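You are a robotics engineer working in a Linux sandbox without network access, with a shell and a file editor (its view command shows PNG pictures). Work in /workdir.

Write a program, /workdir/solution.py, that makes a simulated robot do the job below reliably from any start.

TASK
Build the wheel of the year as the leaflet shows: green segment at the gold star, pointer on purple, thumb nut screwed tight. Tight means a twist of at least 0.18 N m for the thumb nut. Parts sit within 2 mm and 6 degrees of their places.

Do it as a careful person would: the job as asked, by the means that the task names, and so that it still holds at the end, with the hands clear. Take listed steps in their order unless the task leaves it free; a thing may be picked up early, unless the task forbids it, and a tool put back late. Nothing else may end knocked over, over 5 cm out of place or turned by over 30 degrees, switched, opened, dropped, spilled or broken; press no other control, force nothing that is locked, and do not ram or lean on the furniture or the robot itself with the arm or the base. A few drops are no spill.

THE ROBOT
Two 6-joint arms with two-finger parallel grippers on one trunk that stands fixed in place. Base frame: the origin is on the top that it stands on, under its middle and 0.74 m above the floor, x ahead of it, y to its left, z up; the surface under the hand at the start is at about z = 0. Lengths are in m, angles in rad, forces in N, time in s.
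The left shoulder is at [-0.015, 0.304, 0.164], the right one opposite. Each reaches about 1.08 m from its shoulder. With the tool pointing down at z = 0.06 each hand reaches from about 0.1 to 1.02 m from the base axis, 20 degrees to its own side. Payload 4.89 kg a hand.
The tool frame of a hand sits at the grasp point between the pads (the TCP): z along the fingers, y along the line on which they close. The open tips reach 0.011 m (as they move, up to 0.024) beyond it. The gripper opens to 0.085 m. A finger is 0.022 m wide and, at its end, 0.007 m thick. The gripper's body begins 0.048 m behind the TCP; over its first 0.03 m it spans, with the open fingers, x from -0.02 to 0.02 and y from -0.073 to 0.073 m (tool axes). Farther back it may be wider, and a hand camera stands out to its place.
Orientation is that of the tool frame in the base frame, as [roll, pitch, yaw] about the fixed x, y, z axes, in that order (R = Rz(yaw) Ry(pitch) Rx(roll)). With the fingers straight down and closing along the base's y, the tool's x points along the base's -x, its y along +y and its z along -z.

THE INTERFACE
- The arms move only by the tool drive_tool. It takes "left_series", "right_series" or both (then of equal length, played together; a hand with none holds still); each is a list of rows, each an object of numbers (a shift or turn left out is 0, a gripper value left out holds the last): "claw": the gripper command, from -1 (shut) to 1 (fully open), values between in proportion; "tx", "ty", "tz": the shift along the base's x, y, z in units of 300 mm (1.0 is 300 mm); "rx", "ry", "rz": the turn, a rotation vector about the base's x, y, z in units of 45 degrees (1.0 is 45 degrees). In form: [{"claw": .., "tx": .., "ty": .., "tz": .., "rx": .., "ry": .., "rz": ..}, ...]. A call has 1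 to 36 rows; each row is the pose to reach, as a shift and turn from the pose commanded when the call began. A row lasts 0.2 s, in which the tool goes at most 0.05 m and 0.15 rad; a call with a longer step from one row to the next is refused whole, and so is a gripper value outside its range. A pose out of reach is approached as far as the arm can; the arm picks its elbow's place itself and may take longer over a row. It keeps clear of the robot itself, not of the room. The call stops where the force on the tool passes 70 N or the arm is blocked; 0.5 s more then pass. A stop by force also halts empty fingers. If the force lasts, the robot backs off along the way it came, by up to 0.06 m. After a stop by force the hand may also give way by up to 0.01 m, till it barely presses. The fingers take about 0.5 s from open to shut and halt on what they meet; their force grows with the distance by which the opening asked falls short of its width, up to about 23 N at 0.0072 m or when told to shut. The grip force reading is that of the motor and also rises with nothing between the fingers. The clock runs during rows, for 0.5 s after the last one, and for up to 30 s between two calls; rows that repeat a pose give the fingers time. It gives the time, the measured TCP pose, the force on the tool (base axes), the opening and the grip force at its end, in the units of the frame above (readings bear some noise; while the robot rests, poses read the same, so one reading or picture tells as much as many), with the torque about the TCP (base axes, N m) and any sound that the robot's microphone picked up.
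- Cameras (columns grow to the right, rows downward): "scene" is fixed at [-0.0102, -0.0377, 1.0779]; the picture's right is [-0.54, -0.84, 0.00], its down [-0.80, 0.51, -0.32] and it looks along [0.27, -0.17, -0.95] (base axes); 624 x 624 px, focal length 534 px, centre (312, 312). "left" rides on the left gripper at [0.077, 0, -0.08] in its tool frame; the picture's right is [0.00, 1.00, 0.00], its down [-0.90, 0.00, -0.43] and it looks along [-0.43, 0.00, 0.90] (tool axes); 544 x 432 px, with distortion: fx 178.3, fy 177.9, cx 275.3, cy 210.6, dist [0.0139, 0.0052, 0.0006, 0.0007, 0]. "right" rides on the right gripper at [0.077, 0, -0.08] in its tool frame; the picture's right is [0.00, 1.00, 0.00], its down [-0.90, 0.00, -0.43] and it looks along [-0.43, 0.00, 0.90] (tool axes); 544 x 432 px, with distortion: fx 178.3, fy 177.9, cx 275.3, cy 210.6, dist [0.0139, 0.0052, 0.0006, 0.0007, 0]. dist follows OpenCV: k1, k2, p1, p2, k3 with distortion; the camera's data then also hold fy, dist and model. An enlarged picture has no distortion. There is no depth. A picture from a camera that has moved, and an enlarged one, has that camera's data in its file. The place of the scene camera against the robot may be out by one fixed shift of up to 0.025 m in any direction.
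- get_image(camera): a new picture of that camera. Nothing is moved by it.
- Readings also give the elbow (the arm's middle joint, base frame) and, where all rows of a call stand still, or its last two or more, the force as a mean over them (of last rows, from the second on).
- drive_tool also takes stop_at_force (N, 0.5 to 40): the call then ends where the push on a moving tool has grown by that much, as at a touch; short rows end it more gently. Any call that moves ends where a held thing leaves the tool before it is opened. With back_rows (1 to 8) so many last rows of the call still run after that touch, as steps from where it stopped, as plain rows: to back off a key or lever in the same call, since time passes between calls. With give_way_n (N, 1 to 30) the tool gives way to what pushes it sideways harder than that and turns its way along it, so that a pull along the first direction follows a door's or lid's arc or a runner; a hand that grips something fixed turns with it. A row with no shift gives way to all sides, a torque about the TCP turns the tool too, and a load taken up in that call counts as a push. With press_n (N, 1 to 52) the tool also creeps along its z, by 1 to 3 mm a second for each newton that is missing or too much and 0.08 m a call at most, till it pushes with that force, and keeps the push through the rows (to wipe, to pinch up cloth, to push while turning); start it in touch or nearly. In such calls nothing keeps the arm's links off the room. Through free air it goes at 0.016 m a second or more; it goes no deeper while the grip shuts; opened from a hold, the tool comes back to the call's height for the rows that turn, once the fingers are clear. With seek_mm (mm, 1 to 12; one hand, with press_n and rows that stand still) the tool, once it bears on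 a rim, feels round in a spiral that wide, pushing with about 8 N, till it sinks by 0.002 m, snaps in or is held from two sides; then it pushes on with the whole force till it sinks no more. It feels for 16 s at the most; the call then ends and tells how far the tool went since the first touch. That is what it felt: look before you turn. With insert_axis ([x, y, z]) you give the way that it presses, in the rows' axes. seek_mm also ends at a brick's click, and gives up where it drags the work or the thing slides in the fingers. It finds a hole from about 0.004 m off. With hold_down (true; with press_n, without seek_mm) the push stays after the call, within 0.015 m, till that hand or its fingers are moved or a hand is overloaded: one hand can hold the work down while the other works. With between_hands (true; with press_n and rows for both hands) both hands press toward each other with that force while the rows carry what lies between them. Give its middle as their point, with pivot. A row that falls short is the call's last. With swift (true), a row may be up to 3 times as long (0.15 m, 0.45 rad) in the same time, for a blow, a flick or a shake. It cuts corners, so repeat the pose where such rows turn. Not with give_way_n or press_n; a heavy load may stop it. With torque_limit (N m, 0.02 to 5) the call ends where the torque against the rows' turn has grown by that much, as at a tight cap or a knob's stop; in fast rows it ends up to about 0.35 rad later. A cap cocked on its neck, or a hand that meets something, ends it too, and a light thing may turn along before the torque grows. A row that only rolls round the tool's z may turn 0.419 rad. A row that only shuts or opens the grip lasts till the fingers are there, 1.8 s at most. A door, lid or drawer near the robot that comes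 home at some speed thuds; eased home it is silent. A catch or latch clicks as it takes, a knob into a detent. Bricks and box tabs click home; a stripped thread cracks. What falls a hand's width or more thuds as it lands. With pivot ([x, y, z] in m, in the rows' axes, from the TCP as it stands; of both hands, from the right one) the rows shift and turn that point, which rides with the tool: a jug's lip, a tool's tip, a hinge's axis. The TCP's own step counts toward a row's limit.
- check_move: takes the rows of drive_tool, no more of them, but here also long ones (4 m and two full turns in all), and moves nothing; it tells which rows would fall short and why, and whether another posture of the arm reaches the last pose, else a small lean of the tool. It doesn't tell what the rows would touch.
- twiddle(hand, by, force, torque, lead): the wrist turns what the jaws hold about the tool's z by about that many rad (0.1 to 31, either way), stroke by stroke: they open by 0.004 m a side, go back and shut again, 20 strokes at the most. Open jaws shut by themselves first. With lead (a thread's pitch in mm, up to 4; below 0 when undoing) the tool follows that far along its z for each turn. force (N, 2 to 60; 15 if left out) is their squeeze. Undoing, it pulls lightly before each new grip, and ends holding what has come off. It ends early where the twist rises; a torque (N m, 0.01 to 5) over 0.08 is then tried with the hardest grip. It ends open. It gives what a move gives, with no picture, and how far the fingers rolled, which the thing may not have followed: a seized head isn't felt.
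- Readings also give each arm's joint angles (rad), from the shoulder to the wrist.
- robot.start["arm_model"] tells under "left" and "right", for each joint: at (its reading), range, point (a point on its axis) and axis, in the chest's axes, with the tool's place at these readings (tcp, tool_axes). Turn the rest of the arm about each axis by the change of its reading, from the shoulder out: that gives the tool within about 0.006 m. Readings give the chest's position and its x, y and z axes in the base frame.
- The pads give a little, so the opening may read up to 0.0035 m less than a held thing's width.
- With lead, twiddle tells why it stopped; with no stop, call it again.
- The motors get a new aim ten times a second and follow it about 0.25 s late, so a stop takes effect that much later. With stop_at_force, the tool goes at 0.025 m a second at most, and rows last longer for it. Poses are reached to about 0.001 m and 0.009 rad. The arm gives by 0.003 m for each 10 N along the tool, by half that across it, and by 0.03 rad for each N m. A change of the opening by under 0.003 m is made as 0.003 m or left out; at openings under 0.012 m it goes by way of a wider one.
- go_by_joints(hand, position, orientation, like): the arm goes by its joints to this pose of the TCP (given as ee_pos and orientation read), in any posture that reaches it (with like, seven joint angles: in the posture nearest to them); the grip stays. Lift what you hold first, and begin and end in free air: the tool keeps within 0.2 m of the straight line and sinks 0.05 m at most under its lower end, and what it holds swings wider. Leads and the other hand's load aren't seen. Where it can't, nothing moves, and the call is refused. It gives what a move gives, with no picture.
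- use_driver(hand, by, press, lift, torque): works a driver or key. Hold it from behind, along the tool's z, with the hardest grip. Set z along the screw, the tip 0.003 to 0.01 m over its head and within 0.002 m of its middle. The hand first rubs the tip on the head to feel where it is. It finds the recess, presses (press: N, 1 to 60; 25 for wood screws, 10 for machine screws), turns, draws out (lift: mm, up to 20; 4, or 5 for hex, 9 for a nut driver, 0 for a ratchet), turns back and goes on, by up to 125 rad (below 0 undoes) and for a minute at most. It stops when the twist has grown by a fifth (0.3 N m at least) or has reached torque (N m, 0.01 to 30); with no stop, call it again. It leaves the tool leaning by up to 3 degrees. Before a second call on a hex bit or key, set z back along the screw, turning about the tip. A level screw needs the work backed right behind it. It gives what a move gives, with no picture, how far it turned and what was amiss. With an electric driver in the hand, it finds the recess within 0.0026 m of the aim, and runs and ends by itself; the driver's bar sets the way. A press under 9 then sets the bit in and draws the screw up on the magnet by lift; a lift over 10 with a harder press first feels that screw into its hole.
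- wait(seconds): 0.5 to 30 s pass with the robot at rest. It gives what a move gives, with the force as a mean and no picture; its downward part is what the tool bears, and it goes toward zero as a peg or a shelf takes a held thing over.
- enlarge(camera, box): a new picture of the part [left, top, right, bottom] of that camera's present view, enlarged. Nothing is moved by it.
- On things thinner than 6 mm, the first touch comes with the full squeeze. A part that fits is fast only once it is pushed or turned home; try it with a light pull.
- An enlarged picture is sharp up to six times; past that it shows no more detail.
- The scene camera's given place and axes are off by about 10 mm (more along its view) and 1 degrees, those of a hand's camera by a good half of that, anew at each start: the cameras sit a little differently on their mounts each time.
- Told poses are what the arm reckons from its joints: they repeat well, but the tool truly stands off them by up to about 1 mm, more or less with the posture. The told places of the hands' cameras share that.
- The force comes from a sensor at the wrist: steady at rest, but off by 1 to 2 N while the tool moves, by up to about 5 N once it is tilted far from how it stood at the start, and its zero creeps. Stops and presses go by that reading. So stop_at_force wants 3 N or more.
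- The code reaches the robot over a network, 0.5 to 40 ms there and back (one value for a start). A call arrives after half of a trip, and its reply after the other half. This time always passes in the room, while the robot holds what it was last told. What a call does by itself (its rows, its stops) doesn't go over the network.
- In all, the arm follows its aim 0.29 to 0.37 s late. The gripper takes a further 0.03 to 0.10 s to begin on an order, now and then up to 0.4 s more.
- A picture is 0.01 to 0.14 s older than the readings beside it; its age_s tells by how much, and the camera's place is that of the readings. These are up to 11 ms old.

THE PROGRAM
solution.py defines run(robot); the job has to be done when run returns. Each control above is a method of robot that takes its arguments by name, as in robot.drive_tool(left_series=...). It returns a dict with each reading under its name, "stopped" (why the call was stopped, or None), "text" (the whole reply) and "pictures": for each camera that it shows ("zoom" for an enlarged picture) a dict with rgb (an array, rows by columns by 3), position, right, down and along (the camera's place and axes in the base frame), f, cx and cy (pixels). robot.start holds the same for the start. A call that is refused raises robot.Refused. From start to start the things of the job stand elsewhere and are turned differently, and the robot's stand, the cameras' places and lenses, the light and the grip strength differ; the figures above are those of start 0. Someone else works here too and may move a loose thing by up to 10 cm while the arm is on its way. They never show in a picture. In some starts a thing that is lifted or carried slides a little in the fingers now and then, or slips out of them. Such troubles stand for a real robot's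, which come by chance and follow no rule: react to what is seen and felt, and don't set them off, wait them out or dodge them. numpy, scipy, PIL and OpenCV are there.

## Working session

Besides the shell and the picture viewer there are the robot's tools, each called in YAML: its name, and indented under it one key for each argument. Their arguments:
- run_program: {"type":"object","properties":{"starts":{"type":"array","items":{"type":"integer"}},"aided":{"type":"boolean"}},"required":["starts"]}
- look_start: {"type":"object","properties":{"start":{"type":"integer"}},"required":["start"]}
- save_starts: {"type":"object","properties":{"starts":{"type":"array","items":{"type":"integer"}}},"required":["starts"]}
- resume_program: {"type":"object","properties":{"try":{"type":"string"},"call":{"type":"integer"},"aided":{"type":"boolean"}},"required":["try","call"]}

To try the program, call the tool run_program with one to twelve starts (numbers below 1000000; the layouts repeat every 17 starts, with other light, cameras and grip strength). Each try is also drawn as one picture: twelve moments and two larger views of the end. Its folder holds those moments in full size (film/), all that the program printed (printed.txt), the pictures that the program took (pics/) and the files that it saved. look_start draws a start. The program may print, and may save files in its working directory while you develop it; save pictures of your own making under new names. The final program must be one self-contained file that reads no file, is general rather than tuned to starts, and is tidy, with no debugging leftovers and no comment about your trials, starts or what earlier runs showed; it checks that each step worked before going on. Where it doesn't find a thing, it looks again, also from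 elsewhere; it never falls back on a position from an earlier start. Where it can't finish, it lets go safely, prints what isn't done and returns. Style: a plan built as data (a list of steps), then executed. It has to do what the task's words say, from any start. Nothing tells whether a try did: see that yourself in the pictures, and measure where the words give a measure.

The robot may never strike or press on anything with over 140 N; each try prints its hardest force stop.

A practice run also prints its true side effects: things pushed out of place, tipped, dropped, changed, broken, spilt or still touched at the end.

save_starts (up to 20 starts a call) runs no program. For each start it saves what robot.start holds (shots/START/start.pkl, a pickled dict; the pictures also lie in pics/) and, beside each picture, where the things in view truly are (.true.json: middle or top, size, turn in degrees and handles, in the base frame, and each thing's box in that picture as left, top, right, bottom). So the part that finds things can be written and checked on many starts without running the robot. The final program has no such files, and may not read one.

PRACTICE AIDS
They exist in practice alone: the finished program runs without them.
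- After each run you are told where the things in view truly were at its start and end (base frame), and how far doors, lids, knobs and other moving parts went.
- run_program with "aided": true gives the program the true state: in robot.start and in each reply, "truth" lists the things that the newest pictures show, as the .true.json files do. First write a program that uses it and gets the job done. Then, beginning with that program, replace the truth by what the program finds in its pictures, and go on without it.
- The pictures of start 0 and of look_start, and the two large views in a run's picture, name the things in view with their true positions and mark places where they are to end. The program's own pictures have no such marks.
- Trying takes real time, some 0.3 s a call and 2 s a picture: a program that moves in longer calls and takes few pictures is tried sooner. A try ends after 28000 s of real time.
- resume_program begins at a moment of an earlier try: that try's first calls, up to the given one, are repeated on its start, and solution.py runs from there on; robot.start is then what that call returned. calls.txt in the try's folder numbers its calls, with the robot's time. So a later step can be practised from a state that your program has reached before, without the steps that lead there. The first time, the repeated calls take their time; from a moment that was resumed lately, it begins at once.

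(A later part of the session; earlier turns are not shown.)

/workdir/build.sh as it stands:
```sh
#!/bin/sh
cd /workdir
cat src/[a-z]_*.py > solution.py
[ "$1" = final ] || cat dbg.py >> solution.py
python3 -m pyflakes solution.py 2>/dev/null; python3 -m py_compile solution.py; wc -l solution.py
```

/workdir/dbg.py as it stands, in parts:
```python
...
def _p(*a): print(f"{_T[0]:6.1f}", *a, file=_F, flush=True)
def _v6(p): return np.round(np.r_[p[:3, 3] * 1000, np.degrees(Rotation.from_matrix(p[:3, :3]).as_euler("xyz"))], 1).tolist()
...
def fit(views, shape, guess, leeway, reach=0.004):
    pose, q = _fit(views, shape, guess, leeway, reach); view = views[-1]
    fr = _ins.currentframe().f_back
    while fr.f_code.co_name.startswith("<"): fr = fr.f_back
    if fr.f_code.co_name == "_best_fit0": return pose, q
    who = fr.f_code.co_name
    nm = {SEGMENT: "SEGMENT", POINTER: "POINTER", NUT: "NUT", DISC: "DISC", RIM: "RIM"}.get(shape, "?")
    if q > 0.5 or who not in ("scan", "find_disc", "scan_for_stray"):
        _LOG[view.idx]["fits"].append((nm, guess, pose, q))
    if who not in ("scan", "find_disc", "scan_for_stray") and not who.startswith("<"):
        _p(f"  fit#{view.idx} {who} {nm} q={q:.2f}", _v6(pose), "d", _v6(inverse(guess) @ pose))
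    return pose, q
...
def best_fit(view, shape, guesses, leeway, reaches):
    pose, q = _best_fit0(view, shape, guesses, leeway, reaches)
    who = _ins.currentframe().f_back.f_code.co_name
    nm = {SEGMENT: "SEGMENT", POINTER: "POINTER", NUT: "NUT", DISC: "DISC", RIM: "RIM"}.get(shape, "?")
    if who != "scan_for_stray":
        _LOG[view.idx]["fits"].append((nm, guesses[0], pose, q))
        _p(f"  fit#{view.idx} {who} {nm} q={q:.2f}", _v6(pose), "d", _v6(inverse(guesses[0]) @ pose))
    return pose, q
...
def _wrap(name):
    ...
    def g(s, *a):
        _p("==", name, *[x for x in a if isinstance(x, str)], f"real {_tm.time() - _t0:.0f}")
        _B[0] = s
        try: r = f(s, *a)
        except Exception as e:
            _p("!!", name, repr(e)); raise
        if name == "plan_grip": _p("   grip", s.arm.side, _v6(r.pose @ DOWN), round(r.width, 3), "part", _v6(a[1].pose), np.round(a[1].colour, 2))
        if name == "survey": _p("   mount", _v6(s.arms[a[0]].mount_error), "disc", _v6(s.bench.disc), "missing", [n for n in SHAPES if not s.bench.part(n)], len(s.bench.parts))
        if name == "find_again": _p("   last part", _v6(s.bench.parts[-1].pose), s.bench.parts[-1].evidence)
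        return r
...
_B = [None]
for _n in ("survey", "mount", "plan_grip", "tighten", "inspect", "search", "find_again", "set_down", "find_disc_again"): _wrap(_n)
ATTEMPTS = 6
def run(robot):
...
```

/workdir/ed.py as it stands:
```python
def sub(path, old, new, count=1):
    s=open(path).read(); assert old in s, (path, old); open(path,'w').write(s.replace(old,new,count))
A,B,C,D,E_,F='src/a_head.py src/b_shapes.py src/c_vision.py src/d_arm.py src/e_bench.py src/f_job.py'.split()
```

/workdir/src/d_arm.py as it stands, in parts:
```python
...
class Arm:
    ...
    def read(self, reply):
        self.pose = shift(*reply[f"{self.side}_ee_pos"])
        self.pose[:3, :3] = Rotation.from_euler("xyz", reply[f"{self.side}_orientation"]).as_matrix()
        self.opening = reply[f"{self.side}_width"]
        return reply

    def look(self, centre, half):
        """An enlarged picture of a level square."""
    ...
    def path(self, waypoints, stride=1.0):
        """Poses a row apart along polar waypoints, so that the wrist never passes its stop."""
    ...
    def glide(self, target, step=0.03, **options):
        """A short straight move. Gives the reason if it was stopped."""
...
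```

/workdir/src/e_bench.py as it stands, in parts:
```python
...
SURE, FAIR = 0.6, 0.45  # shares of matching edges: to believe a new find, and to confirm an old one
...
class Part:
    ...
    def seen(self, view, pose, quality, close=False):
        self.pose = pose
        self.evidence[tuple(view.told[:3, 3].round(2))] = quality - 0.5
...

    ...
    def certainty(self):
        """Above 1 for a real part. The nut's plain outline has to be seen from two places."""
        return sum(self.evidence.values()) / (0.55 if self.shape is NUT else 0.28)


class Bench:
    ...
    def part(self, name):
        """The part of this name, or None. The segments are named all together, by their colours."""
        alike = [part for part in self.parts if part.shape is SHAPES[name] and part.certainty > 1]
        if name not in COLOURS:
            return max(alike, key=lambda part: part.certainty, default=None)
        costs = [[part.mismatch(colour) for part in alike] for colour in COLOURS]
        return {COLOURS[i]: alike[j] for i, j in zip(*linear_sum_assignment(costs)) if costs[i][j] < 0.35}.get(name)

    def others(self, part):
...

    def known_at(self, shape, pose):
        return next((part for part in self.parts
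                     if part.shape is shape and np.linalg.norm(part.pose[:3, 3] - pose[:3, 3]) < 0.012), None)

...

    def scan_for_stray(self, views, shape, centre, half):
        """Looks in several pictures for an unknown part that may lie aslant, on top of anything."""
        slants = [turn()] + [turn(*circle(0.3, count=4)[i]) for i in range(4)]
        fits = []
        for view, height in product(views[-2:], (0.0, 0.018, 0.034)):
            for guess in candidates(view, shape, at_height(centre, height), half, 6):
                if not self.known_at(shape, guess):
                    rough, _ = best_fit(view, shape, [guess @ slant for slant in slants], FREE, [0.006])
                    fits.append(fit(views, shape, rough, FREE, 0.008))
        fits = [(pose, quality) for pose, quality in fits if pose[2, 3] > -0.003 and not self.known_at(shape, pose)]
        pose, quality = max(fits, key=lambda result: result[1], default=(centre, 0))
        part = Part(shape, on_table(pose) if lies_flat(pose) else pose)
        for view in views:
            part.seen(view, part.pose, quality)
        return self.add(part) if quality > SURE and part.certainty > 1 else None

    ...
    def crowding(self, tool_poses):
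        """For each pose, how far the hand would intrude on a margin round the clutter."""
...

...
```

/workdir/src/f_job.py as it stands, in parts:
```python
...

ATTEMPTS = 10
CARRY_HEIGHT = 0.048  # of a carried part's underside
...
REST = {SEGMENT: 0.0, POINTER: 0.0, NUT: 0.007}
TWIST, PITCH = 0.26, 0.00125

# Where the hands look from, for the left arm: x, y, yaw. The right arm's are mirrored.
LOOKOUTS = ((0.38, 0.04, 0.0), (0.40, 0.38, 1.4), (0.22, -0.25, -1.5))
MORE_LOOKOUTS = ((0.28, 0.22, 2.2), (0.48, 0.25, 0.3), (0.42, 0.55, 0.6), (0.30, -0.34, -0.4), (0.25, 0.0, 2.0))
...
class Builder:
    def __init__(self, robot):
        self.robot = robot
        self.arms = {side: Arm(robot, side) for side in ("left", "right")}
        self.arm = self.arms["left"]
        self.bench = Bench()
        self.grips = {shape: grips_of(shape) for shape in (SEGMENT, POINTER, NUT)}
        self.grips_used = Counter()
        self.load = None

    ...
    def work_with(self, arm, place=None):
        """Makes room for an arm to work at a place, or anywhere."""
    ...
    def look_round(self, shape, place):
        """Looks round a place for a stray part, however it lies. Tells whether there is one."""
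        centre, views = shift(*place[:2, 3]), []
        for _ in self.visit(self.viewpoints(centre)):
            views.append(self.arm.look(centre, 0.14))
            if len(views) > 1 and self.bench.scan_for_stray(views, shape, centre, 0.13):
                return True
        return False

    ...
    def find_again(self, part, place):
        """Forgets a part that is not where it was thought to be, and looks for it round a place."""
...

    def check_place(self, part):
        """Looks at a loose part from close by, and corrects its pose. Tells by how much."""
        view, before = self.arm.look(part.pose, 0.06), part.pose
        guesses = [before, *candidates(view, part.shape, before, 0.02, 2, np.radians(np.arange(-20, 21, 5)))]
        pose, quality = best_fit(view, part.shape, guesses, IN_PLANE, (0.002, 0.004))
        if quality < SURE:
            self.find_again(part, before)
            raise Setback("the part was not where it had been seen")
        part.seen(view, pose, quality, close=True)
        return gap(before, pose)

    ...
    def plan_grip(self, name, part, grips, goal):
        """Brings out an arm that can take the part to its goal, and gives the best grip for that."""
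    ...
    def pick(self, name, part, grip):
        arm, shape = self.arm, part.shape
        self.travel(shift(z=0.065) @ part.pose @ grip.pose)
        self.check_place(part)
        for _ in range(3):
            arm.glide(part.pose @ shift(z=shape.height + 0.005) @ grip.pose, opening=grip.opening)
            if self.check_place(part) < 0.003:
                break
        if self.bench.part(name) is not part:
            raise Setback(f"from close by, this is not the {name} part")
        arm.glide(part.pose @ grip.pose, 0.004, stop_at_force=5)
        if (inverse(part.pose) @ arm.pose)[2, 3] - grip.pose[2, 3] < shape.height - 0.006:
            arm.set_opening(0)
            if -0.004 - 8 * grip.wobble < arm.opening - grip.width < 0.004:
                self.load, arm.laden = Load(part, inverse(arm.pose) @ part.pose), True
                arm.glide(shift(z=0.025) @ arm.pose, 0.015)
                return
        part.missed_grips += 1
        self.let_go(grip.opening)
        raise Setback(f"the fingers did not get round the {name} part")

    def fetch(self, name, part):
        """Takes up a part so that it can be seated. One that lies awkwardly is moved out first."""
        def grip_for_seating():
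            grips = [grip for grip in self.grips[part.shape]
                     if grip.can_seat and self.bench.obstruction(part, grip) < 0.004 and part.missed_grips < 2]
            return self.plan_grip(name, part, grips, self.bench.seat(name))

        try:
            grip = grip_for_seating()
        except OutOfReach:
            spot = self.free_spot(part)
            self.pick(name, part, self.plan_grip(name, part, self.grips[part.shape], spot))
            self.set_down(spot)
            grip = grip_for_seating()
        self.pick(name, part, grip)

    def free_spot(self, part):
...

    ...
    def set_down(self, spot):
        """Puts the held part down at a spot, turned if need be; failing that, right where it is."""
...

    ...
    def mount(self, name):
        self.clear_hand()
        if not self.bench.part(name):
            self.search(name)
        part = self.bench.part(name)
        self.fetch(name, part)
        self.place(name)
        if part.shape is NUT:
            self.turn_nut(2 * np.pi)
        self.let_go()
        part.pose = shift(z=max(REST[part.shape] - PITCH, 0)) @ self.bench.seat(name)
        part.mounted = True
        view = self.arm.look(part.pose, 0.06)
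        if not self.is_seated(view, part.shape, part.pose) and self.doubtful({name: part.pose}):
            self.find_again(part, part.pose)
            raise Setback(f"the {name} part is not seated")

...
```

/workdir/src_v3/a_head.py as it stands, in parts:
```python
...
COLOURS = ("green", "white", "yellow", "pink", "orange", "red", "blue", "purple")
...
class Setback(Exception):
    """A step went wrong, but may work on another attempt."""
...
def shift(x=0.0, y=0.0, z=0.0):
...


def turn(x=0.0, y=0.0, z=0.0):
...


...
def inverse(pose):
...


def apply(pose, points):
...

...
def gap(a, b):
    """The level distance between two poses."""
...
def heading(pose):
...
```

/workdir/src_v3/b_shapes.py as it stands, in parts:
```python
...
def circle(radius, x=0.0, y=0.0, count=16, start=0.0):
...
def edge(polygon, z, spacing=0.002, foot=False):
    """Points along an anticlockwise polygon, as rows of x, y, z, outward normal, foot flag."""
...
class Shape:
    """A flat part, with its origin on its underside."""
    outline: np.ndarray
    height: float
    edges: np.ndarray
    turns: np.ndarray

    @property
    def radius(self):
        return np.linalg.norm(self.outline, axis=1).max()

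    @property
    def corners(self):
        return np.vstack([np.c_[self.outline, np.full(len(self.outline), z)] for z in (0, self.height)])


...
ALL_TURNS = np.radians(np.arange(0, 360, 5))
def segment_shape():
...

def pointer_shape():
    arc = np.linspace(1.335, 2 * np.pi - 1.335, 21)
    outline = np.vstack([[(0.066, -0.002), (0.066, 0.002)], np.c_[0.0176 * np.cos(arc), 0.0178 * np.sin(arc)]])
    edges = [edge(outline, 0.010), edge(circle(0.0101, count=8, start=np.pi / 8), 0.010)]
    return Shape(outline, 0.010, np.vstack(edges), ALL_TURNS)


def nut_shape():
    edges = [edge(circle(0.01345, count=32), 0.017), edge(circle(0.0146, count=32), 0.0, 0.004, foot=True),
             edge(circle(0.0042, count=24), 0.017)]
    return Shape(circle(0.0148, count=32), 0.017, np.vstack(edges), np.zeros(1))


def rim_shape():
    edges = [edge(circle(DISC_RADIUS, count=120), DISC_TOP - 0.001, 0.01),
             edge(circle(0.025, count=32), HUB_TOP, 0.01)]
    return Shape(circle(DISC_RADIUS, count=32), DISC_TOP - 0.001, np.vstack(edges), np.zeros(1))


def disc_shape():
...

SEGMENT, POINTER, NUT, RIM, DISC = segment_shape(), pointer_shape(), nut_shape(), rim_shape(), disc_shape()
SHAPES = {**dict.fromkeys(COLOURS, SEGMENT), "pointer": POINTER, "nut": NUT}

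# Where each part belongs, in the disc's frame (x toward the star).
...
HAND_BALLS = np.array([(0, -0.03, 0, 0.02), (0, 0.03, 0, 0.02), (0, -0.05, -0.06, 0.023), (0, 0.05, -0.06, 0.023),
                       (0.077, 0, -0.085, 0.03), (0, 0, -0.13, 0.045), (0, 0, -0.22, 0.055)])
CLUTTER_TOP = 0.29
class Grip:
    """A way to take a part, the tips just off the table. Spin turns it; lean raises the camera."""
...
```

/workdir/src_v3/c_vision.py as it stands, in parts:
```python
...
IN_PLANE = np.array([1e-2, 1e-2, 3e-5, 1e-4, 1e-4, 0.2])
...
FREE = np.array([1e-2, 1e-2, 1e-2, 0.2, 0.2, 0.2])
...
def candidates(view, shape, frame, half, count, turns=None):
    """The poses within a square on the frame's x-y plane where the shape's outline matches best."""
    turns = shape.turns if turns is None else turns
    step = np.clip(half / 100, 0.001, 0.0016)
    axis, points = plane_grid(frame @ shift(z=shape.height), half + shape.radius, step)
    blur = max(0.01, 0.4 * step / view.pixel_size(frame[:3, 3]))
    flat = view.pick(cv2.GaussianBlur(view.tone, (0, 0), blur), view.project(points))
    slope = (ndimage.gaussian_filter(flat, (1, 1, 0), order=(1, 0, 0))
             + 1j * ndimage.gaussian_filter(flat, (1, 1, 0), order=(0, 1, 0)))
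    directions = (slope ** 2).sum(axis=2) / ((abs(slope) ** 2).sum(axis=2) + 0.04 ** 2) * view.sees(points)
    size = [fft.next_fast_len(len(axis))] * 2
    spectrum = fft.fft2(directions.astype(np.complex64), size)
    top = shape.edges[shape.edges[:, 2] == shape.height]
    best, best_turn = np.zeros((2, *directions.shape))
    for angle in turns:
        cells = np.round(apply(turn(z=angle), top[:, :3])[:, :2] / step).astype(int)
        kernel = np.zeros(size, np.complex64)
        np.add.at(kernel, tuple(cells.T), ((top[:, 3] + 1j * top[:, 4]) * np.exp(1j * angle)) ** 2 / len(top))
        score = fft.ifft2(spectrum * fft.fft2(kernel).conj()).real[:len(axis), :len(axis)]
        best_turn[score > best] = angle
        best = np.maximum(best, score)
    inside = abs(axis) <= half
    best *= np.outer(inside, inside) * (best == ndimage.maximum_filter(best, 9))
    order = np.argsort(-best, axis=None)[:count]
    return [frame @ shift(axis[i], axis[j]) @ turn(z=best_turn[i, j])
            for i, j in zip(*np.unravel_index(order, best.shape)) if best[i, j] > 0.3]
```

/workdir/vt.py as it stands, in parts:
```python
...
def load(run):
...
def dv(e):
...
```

View /workdir/view/a.png

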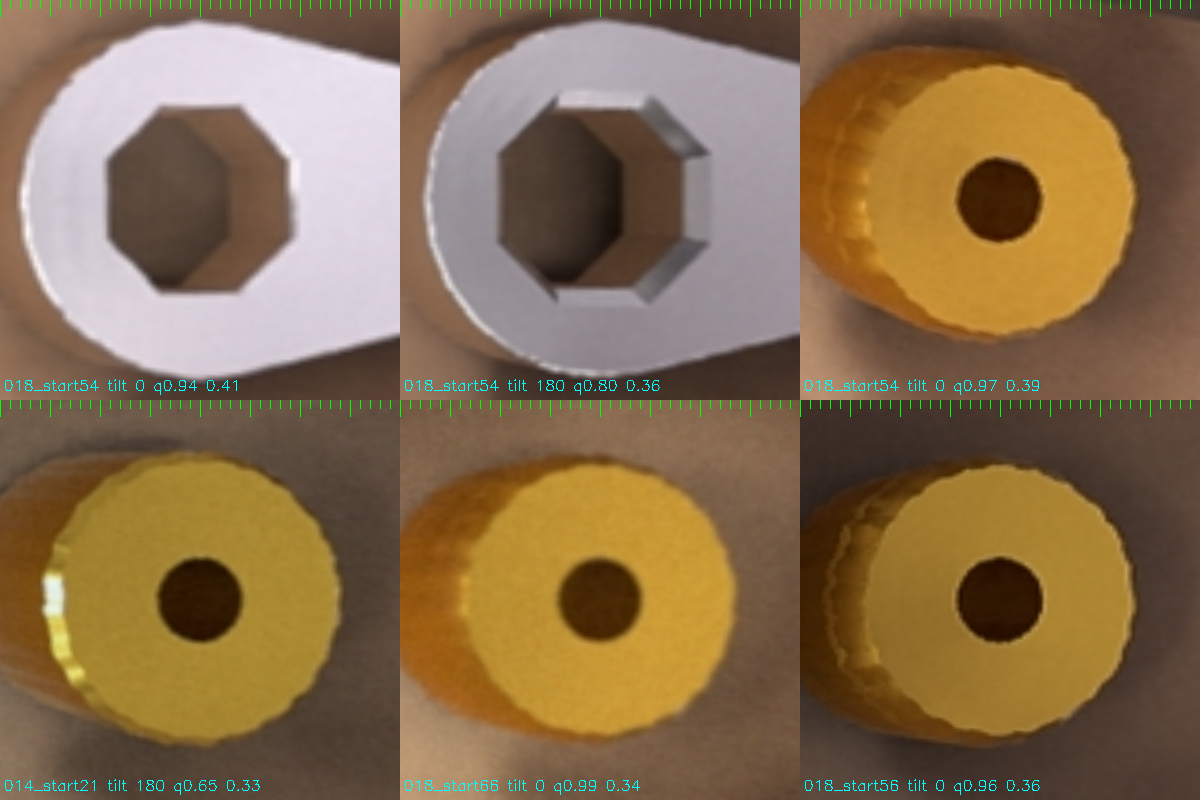

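```bash
cd /workdir && rm -rf src_v4 && cp -r src src_v4 && cat > e3.py <<'EOF'
from ed import *
sub(B,'''    """A flat part, with its origin on its underside."""''','''    """A part as it lies on the table, with its origin on its underside."""''')
sub(B,'def pointer_shape():','def pointer_shape(hole):')
sub(B,'edge(circle(0.0101, count=8, start=np.pi / 8), 0.010)]','edge(circle(hole, count=8, start=np.pi / 8), 0.010)]')
sub(B,'''def nut_shape():
    edges = [edge(circle(0.01345, count=32), 0.017),''','''def nut_shape(face):
    edges = [edge(circle(face, count=32), 0.017),''')
sub(B,'''def rim_shape():''','''def nut_on_side_shape():
    outline = np.array([(1, -1), (1, 1), (-1, 1), (-1, -1)]) * (0.0085, 0.0148)
    ends = [(0.008 * side, 0.0143 * np.sin(angle), 0.0148 + 0.0143 * np.cos(angle), side, 0, 0, 0)
            for side, angle in product((-1, 1), np.linspace(-1.1, 1.1, 14))]
    flanks = [(x, 0.0148 * side, 0.0148, 0, side, 0, 0) for side, x in product((-1, 1), np.linspace(-0.006, 0.006, 7))]
    return Shape(outline, 0.0296, np.array(ends + flanks), ALL_TURNS[:36])


def rim_shape():''')
sub(B,'''SEGMENT, POINTER, NUT, RIM, DISC = segment_shape(), pointer_shape(), nut_shape(), rim_shape(), disc_shape()
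SHAPES = {**dict.fromkeys(COLOURS, SEGMENT), "pointer": POINTER, "nut": NUT}
''','''SEGMENT, RIM, DISC = segment_shape(), rim_shape(), disc_shape()
POINTER, POINTER_OVER = pointer_shape(hole=0.0101), pointer_shape(hole=0.0115)
NUT, NUT_OVER, NUT_ON_SIDE = nut_shape(face=0.01345), nut_shape(face=0.014), nut_on_side_shape()
SHAPES = {**dict.fromkeys(COLOURS, SEGMENT), "pointer": POINTER, "nut": NUT}

# All the ways in which a part of each shape may lie after a fall.
LIES = {shape: lies for lies in ((SEGMENT,), (POINTER, POINTER_OVER), (NUT, NUT_OVER, NUT_ON_SIDE)) for shape in lies}
''')
sub(B,'''(0.077, 0, -0.085, 0.03), (0, 0, -0.13, 0.045), (0, 0, -0.22, 0.055)])''',
      '''(0.077, 0, -0.085, 0.03), (0, 0, -0.13, 0.045), (0, 0, -0.22, 0.055), (0, 0, -0.28, 0.05)])''')
sub(C,'''    top = shape.edges[shape.edges[:, 2] == shape.height]''','''    top = shape.edges[(shape.edges[:, 6] == 0) & (shape.edges[:, 2] <= shape.height)]''')
sub(E_,'''(0.55 if self.shape is NUT else 0.28)''','''(0.55 if self.shape in LIES[NUT] else 0.28)''')
sub(E_,'''if part.shape is SHAPES[name] and part.certainty > 1]''','''if part.shape in LIES[SHAPES[name]] and part.certainty > 1]''')
sub(E_,'''if part.shape is shape and np.linalg.norm''','''if part.shape in LIES[shape] and np.linalg.norm''')
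sub(E_,'''    def scan_for_stray(self, views, shape, centre, half):''','''    def scan_for_stray(self, views, lies, centre, half):''')
sub(E_,'''        for view, height in product(views[-2:], (0.0, 0.018, 0.034)):''','''        for view, shape, height in product(views[-2:], lies, (0.0, 0.018, 0.034)):''')
sub(E_,'''                    fits.append(fit(views, shape, rough, FREE, 0.008))
        fits = [(pose, quality) for pose, quality in fits if pose[2, 3] > -0.003 and not self.known_at(shape, pose)]
        pose, quality = max(fits, key=lambda result: result[1], default=(centre, 0))
''','''                    pose, quality = fit(views, shape, rough, FREE, 0.008)
                    if pose[2, 3] > -0.003 and not self.known_at(shape, pose):
                        fits.append((pose, quality, shape))
        pose, quality, shape = max(fits, key=lambda result: result[1], default=(centre, 0, lies[0]))
''')
sub(F,'self.bench.scan_for_stray(views, shape, centre, 0.13)','self.bench.scan_for_stray(views, LIES[shape], centre, 0.13)')
sub(F,'for shape in (SEGMENT, POINTER, NUT)}','for shape in LIES}')
sub(F,'''        """Looks at a loose part from close by, and corrects its pose. Tells by how much."""
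        view, before = self.arm.look(part.pose, 0.06), part.pose
        guesses = [before, *candidates(view, part.shape, before, 0.02, 2, np.radians(np.arange(-20, 21, 5)))]
        pose, quality = best_fit(view, part.shape, guesses, IN_PLANE, (0.002, 0.004))
        if quality < SURE:
            self.find_again(part, before)
            raise Setback("the part was not where it had been seen")
        part.seen(view, pose, quality, close=True)
''','''        """Sees from close by where a loose part lies, and which way up. Tells how far off it was."""
        view, before, fits = self.arm.look(part.pose, 0.06), part.pose, []
        for shape in LIES[part.shape]:
            guesses = [before, *candidates(view, shape, before, 0.02, 2, np.radians(np.arange(-20, 21, 5)))]
            fits.append((*best_fit(view, shape, guesses, IN_PLANE, (0.002, 0.004)), shape))
        pose, quality, shape = max(fits, key=lambda result: result[1])
        if quality < SURE:
            self.find_again(part, before)
            raise Setback("the part was not where it had been seen")
        part.shape = shape
        part.seen(view, pose, quality, close=True)
''')
sub(F,'''            arm.glide(part.pose @ shift(z=shape.height + 0.005) @ grip.pose, opening=grip.opening)
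            if self.check_place(part) < 0.003:
                break
''','''            arm.glide(part.pose @ shift(z=part.shape.height + 0.005) @ grip.pose, opening=grip.opening)
            if self.check_place(part) < 0.003:
                break
        if part.shape is not shape:
            raise Setback(f"from close by, the {name} part lies another way up")
''')
sub(F,'''            spot = self.free_spot(part)
            self.pick(name, part, self.plan_grip(name, part, self.grips[part.shape], spot))
            self.set_down(spot)
            grip = grip_for_seating()
        self.pick(name, part, grip)
''','''            self.move(name, part, self.free_spot(part))
            grip = grip_for_seating()
        self.pick(name, part, grip)

    def move(self, name, part, spot):
        self.pick(name, part, self.plan_grip(name, part, self.grips[part.shape], spot))
        self.set_down(spot)

    def turning_spot(self, part, grip):
        """A clear spot beside the disc, from which a leaning hand reaches out over the disc."""
        def cost(spot):
            lack = [0.16 - gap(spot, other.pose) for other in self.bench.others(part)]
            lack += [0.3 - np.linalg.norm(spot[:2, 3] - arm.base) for arm in self.arms.values()]
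            return self.bench.crowding([spot @ grip.pose])[0] + 100 * max(*lack, 0) + gap(spot, part.pose)

        bearings = np.radians(np.outer((1, -1), np.arange(50, 91, 5))).ravel()
        return min((shift(*self.bench.disc[:2, 3]) @ turn(z=bearing) @ shift(0.3) for bearing in bearings), key=cost)

    def turn_over(self, name, part):
        """Tips a part that lies the wrong way up: the hand takes it leaning far over, and rolls round."""
        shape = part.shape
        grip = Grip(shape, np.pi, 1.0)
        spot = self.turning_spot(part, grip)
        self.move(name, part, spot)
        self.work_with(self.arms["left" if heading(spot) > 0 else "right"], spot)
        self.pick(name, part, grip)
        tipped = turn(y=TIPPING[shape]) @ shift(z=-shape.height / 2)
        self.load.hold = self.load.hold @ inverse(tipped) @ shift(z=apply(tipped, shape.corners)[:, 2].min())
        self.set_down(spot @ turn(z=np.pi))
        if shape is NUT_OVER:
            part.shape = NUT_ON_SIDE  # it keeps its heading, so that the next turn goes the same way
        else:
            self.find_again(part, part.pose)
''')
sub(F,'''        part = self.bench.part(name)
        self.fetch(name, part)
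''','''        part = self.bench.part(name)
        if part.shape is not SHAPES[name]:
            self.turn_over(name, part)
            raise Setback(f"the {name} part lay the wrong way up, and has been turned")
        self.fetch(name, part)
''')
sub(F,'ATTEMPTS = 10','ATTEMPTS = 12')
sub(F,'''TWIST, PITCH = 0.26, 0.00125
''','''TWIST, PITCH = 0.26, 0.00125
# How far a part is tipped at a time. The pointer is stood on its tip, and topples the rest of the way.
TIPPING = {POINTER_OVER: 1.92, NUT_OVER: np.pi / 2, NUT_ON_SIDE: np.pi / 2}
''')
s=open('dbg.py').read()
s=s.replace('NUT: "NUT", DISC','NUT: "NUT", POINTER_OVER: "POINTER_OVER", NUT_OVER: "NUT_OVER", NUT_ON_SIDE: "NUT_ON_SIDE", DISC').replace('ATTEMPTS = 6','ATTEMPTS = 9')
s=s.replace('"set_down", "find_disc_again")','"set_down", "find_disc_again", "turn_over")')
s=s.replace('''_p("   last part", _v6(s.bench.parts[-1].pose), s.bench.parts[-1].evidence)''','''_p("   last part", _v6(s.bench.parts[-1].pose), LIES[s.bench.parts[-1].shape].index(s.bench.parts[-1].shape), np.round(list(s.bench.parts[-1].evidence.values()), 2), [(_TR[k]["centre"], _TR[k]["tilt"]) for k in ("pointer", "thumb nut") if k in _TR])''')
open('dbg.py','w').write(s)
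EOF
python3 e3.py && ./build.sh && python3 - <<'EOF'
import pickle,numpy as np
s=pickle.load(open('/workdir/shots/0/start.pkl','rb')) if __import__('os').path.exists('/workdir/shots/0/start.pkl') else None
m=s['arm_model']['left']; print(np.round(np.array(m['point'])-np.array(m['tcp']),3)); print(np.round(m['axis'],2))
EOF
cat > t16.py <<'EOF'
from vt import *
import collections
res=collections.defaultdict(list)
for f in sorted(glob.glob('runs/01[3458]*/dbg.pkl')):
    for e in pickle.load(open(f,'rb'))['log']:
        if e['tag']!='check_place' or not e['fits'] or e['fits'][0][0] not in('NUT','POINTER'): continue
        nm,g,p,q=e['fits'][0]
        tr=e['truth'].get('pointer' if nm=='POINTER' else 'thumb nut')
        if q<0.4 or tr['tilt'] not in (0,180): continue
        v=dv(e); sh=globals()[nm]; qs=[]
        for s in LIES[sh]:
            gs=[g,*candidates(v,s,g,0.02,2,np.radians(np.arange(-20,21,5)))]
            qs.append(best_fit(v,s,gs,IN_PLANE,(0.002,0.004))[1])
        res[nm,tr['tilt'],'close' if e['tool'][2,3]-p[2,3]<0.06 else 'far'].append((round(qs[0]-qs[1],2),np.round(qs,2).tolist(),f[5:16]))
for k,r in sorted(res.items()):
    r.sort(); print(k,len(r),r[:4] if k[1]==0 else r[-4:], 'median',np.median([x[0] for x in r]), 'max side',max(x[1][-1] for x in r))
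EOF
python3 t16.py
```

```text
1336 solution.py
[[-0.415  0.425 -0.136]
 [-0.49   0.309 -0.136]
 [-0.49   0.309 -0.136]
 [-0.344  0.371  0.28 ]
 [-0.016  0.161  0.242]
 [-0.085  0.054  0.242]
 [-0.     0.     0.142]]
[[ 0.    0.   -1.  ]
 [ 0.54  0.84  0.  ]
 [ 0.    0.    0.  ]
 [ 0.54  0.84  0.  ]
 [-0.54 -0.84  0.  ]
 [ 0.84 -0.54  0.  ]
 [-0.   -0.    1.  ]]
('NUT', 0, 'close') 26 [(0.15, [0.94, 0.79, 0.24], '014_start18'), (0.16, [0.97, 0.81, 0.4], '015_start48'), (0.19, [0.94, 0.75, 0.48], '015_start36'), (0.21, [0.96, 0.75, 0.52], '014_start19')] median 0.28 max side 0.52
('NUT', 0, 'far') 26 [(0.12, [0.97, 0.85, 0.43], '013_start32'), (0.21, [0.95, 0.74, 0.43], '015_start44'), (0.21, [0.95, 0.74, 0.45], '013_start28'), (0.21, [0.97, 0.76, 0.43], '018_start59')] median 0.27 max side 0.52
('NUT', 180, 'close') 1 [(-0.32, [0.65, 0.97, 0.33], '014_start21')] median -0.32 max side 0.33
('NUT', 180, 'far') 2 [(-0.3, [0.6, 0.9, 0.38], '014_start21'), (-0.24, [0.67, 0.91, 0.5], '014_start21')] median -0.27 max side 0.5
('POINTER', 0, 'close') 31 [(0.1, [0.91, 0.8], '015_start47'), (0.1, [0.94, 0.84], '013_start33'), (0.1, [0.94, 0.84], '018_start67'), (0.11, [0.89, 0.78], '018_start62')] median 0.2 max side 0.84
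('POINTER', 0, 'far') 32 [(-0.01, [0.59, 0.59], '014_start18'), (0.15, [0.99, 0.83], '015_start38'), (0.16, [0.92, 0.76], '015_start46'), (0.16, [0.99, 0.83], '015_start44')] median 0.21 max side 0.83
('POINTER', 180, 'close') 1 [(-0.18, [0.8, 0.99], '018_start54')] median -0.18 max side 0.99
('POINTER', 180, 'far') 2 [(-0.16, [0.84, 1.0], '018_start54'), (-0.07, [0.85, 0.91], '018_start54')] median -0.115 max side 1.0
```

```bash
cd /workdir && ls && wc -l src/*.py && cat build.sh && cat src/a_head.py src/b_shapes.py
```

```text
__pycache__
build.sh
cal1.pkl
cal1.py
col.pkl
dbg.py
dbg_drop.py
dbg_torque.py
e1.py
e2.py
e3.py
ed.py
err9.pkl
kin.py
meas.py
meas2.py
parts.py
pics
runs
shots
solution.py
src
src_v2
src_v3
src_v4
start0
summ.py
t1.py
t10.py
t11.py
t12.py
t13.py
t14.py
t15.py
t16.py
t2.py
t3.py
t4.py
t5.py
t6.py
t7.py
t8.py
t9.py
tab.py
view
vt.py
xlib.py
  104 src/a_head.py
  161 src/b_shapes.py
  166 src/c_vision.py
  161 src/d_arm.py
  195 src/e_bench.py
  471 src/f_job.py
 1258 total
#!/bin/sh
cd /workdir
cat src/[a-z]_*.py > solution.py
[ "$1" = final ] || cat dbg.py >> solution.py
python3 -m pyflakes solution.py 2>/dev/null; python3 -m py_compile solution.py; wc -l solution.py
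"""Builds the wheel of the year: eight segments, the pointer and the thumb nut.

One arm works at a time while the other is parked behind its own base. Each hand camera is first
calibrated on the slate disc. Parts are found by their outlines, measured again in the fingers,
lined up with the disc in the same picture, set down under a force guard and then inspected.
"""
from collections import Counter
from copy import copy
from dataclasses import dataclass, field
from itertools import product

import cv2
import numpy as np
from scipy import fft, ndimage
from scipy.optimize import least_squares, linear_sum_assignment
from scipy.spatial.transform import Rotation

# The wheel, clockwise from the gold star.
COLOURS = ("green", "white", "yellow", "pink", "orange", "red", "blue", "purple")

PLAN = [
    ("get_ready",),
    ("survey", "left"),
    ("survey", "right"),
    *[("mount", colour) for colour in COLOURS],
    ("inspect", *COLOURS),
    ("mount", "pointer"),
    ("mount", "nut"),
    ("tighten",),
    ("inspect", *COLOURS, "pointer", "nut"),
    ("withdraw",),
]


class Setback(Exception):
    """A step went wrong, but may work on another attempt."""


class OutOfReach(Setback):
    """The arm has no way to a pose, and has not moved."""


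# ---------------------------------------------------------------- poses (4 x 4 matrices)

def shift(x=0.0, y=0.0, z=0.0):
    pose = np.eye(4)
    pose[:3, 3] = x, y, z
    return pose


def turn(x=0.0, y=0.0, z=0.0):
    pose = np.eye(4)
    pose[:3, :3] = Rotation.from_rotvec([x, y, z]).as_matrix()
    return pose


def nudge(vector):
    """The pose for three shifts and a rotation vector."""
    return shift(*vector[:3]) @ turn(*vector[3:])


def inverse(pose):
    return np.linalg.inv(pose)


def apply(pose, points):
    return np.asarray(points) @ pose[:3, :3].T + pose[:3, 3]


def rotation_between(start, end):
    """The rotation vector, in base axes, that takes one pose's attitude to another's."""
    return Rotation.from_matrix(end[:3, :3] @ start[:3, :3].T).as_rotvec()


def gap(a, b):
    """The level distance between two poses."""
    return np.linalg.norm(a[:2, 3] - b[:2, 3])


def tilt(pose):
    return np.arccos(np.clip(pose[2, 2], -1, 1))


def lies_flat(pose):
    return pose[2, 3] < 0.003 and tilt(pose) < 0.06


def heading(pose):
    return np.arctan2(pose[1, 0], pose[0, 0])


def wrap(angle):
    return (angle + np.pi) % (2 * np.pi) - np.pi


def on_table(pose):
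    return shift(*pose[:2, 3]) @ turn(z=heading(pose))


def at_height(pose, z):
    return shift(z=z - pose[2, 3]) @ pose


DOWN = np.diag([-1.0, 1.0, -1.0, 1.0])


# ---------------------------------------------------------------- shapes of the things

def circle(radius, x=0.0, y=0.0, count=16, start=0.0):
    angles = start + np.arange(count) * 2 * np.pi / count
    return np.c_[x + radius * np.cos(angles), y + radius * np.sin(angles)]


def edge(polygon, z, spacing=0.002, foot=False):
    """Points along an anticlockwise polygon, as rows of x, y, z, outward normal, foot flag."""
    rows = []
    for a, b in zip(polygon, np.roll(polygon, -1, axis=0)):
        length = np.linalg.norm(b - a)
        count = max(1, round(length / spacing))
        normal = (b[1] - a[1]) / length, (a[0] - b[0]) / length, 0.0
        rows += [(*(a + (b - a) * (i + 0.5) / count), z, *normal, foot) for i in range(count)]
    return np.array(rows)


@dataclass(eq=False)
class Shape:
    """A part as it lies on the table, with its origin on its underside."""
    outline: np.ndarray
    height: float
    edges: np.ndarray
    turns: np.ndarray

    @property
    def radius(self):
        return np.linalg.norm(self.outline, axis=1).max()

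    @property
    def corners(self):
        return np.vstack([np.c_[self.outline, np.full(len(self.outline), z)] for z in (0, self.height)])


DISC_RADIUS, DISC_TOP, PEG_TOP, HUB_TOP, STUD_TOP = 0.125, 0.016, 0.0283, 0.033, 0.054
SLOT_RADIUS, MARK_RADIUS, PEG_RADIAL, PEG_ACROSS = 0.077, 0.1127, 0.088, 0.021
SLOT_ANGLE = np.pi / 4
ALL_TURNS = np.radians(np.arange(0, 360, 5))


def segment_shape():
    arc = np.linspace(0.3865, -0.3865, 13)
    outline = np.vstack([[(-0.0210, 0.052), (0.0210, 0.052)], 0.102 * np.c_[np.sin(arc), np.cos(arc)]])
    outline -= 0, SLOT_RADIUS
    holes = [edge(circle(0.0033, x, PEG_RADIAL - SLOT_RADIUS), 0.016) for x in (-PEG_ACROSS, PEG_ACROSS)]
    edges = [edge(outline, 0.016), edge(outline, 0.0002, 0.004, foot=True), *holes]
    return Shape(outline, 0.016, np.vstack(edges), ALL_TURNS)


def pointer_shape(hole):
    arc = np.linspace(1.335, 2 * np.pi - 1.335, 21)
    outline = np.vstack([[(0.066, -0.002), (0.066, 0.002)], np.c_[0.0176 * np.cos(arc), 0.0178 * np.sin(arc)]])
    edges = [edge(outline, 0.010), edge(circle(hole, count=8, start=np.pi / 8), 0.010)]
    return Shape(outline, 0.010, np.vstack(edges), ALL_TURNS)


def nut_shape(face):
    edges = [edge(circle(face, count=32), 0.017), edge(circle(0.0146, count=32), 0.0, 0.004, foot=True),
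             edge(circle(0.0042, count=24), 0.017)]
    return Shape(circle(0.0148, count=32), 0.017, np.vstack(edges), np.zeros(1))


def nut_on_side_shape():
    outline = np.array([(1, -1), (1, 1), (-1, 1), (-1, -1)]) * (0.0085, 0.0148)
    ends = [(0.008 * side, 0.0143 * np.sin(angle), 0.0148 + 0.0143 * np.cos(angle), side, 0, 0, 0)
            for side, angle in product((-1, 1), np.linspace(-1.1, 1.1, 14))]
    flanks = [(x, 0.0148 * side, 0.0148, 0, side, 0, 0) for side, x in product((-1, 1), np.linspace(-0.006, 0.006, 7))]
    return Shape(outline, 0.0296, np.array(ends + flanks), ALL_TURNS[:36])


def rim_shape():
    edges = [edge(circle(DISC_RADIUS, count=120), DISC_TOP - 0.001, 0.01),
             edge(circle(0.025, count=32), HUB_TOP, 0.01)]
    return Shape(circle(DISC_RADIUS, count=32), DISC_TOP - 0.001, np.vstack(edges), np.zeros(1))


def disc_shape():
    rim = rim_shape()
    star = np.tile([0.0108, 0.0043], 5)[:, None] * circle(1.0, count=10) + (MARK_RADIUS, 0)
    edges = [rim.edges, edge(star, DISC_TOP, 0.003)]
    for slot in range(8):
        frame = turn(z=slot * SLOT_ANGLE)
        if slot:
            edges.append(edge(circle(0.0018, *apply(frame, (MARK_RADIUS, 0, 0))[:2], count=12), DISC_TOP))
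        for across in (-PEG_ACROSS, PEG_ACROSS):
            edges.append(edge(circle(0.0016, *apply(frame, (PEG_RADIAL, across, 0))[:2], count=8), PEG_TOP))
    return Shape(rim.outline, rim.height, np.vstack(edges), rim.turns)


SEGMENT, RIM, DISC = segment_shape(), rim_shape(), disc_shape()
POINTER, POINTER_OVER = pointer_shape(hole=0.0101), pointer_shape(hole=0.0115)
NUT, NUT_OVER, NUT_ON_SIDE = nut_shape(face=0.01345), nut_shape(face=0.014), nut_on_side_shape()
SHAPES = {**dict.fromkeys(COLOURS, SEGMENT), "pointer": POINTER, "nut": NUT}

# All the ways in which a part of each shape may lie after a fall.
LIES = {shape: lies for lies in ((SEGMENT,), (POINTER, POINTER_OVER), (NUT, NUT_OVER, NUT_ON_SIDE)) for shape in lies}

# Where each part belongs, in the disc's frame (x toward the star).
SEATS = {colour: turn(z=-slot * SLOT_ANGLE) @ shift(SLOT_RADIUS, 0, DISC_TOP) @ turn(z=-np.pi / 2)
         for slot, colour in enumerate(COLOURS)}
SEATS["pointer"] = turn(z=-COLOURS.index("purple") * SLOT_ANGLE) @ shift(z=HUB_TOP)
SEATS["nut"] = shift(z=HUB_TOP + POINTER.height)


# ---------------------------------------------------------------- the hand

FULL_OPENING, EMPTY = 0.085, 0.008


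def finger_reach(opening):
    """How far the fingertips stand beyond the TCP; the fingers swing on links as they open."""
    return 0.057 * np.sqrt(1 - (opening / 0.114 - 0.094) ** 2) - 0.0327


def gripper_blocks(opening):
    """The corners, in the tool frame, of blocks that enclose the fingers and their links."""
    tip, inner = finger_reach(opening), opening / 2
    blocks = [list(product((-0.02, 0.02), (-0.04, 0.04), (-0.07, -0.056)))]
    for side in (-1, 1):
        pad = [(x, side * y, z) for x in (-0.0115, 0.0115)
               for y, z in ((inner, tip), (inner + 0.009, tip), (inner + 0.016, tip - 0.04), (inner, tip - 0.04))]
        links = [(x, side * y, z) for x in (-0.019, 0.019)
                 for y, z in ((inner - 0.002, tip - 0.04), (inner + 0.03, tip - 0.03), (0.078, -0.07), (0.012, -0.07))]
        blocks += [pad, links]
    return [np.array(block) for block in blocks]


# Balls (x, y, z, radius in the tool frame) that stand for the fingers, links, camera and wrist.
HAND_BALLS = np.array([(0, -0.03, 0, 0.02), (0, 0.03, 0, 0.02), (0, -0.05, -0.06, 0.023), (0, 0.05, -0.06, 0.023),
                       (0.077, 0, -0.085, 0.03), (0, 0, -0.13, 0.045), (0, 0, -0.22, 0.055), (0, 0, -0.28, 0.05)])
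CLUTTER_TOP = 0.29


class Grip:
    """A way to take a part, the tips just off the table. Spin turns it; lean raises the camera."""

    def __init__(self, shape, spin=0.0, lean=0.0):
        rim = edge(shape.outline, 0, 0.001)[:, :3]

        def span(twist=0.0, slide=0.0):
            points = apply(turn(z=-spin - twist), rim)
            across = points[abs(points[:, 0] - slide) < 0.011, 1]
            return np.ptp(across), (across.min() + across.max()) / 2

        self.lean = lean
        self.width, middle = span()
        # How much farther the fingers could close if the part twisted or slid a little.
        self.wobble = self.width - min(span(*change)[0] for change in product((-0.1, 0, 0.1), (-0.004, 0, 0.004)))
        self.opening = min(self.width + 0.014, FULL_OPENING)
        self.can_seat = lean == 0 if shape is NUT else abs(np.sin(spin)) < 0.01
        pad_height = 0.0022 + 0.008 * np.cos(lean) + 0.011 * np.sin(lean)
        self.pose = (turn(z=spin) @ shift(0, middle, pad_height) @ turn(y=lean)
                     @ DOWN @ shift(z=0.008 - finger_reach(self.width)))


def grips_of(shape):
    grips = [Grip(shape, *angles) for angles in product(np.arange(16) * np.pi / 8, np.radians([0, 15, 30, 42]))]
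    return [grip for grip in grips if grip.width < FULL_OPENING - 0.007]
```

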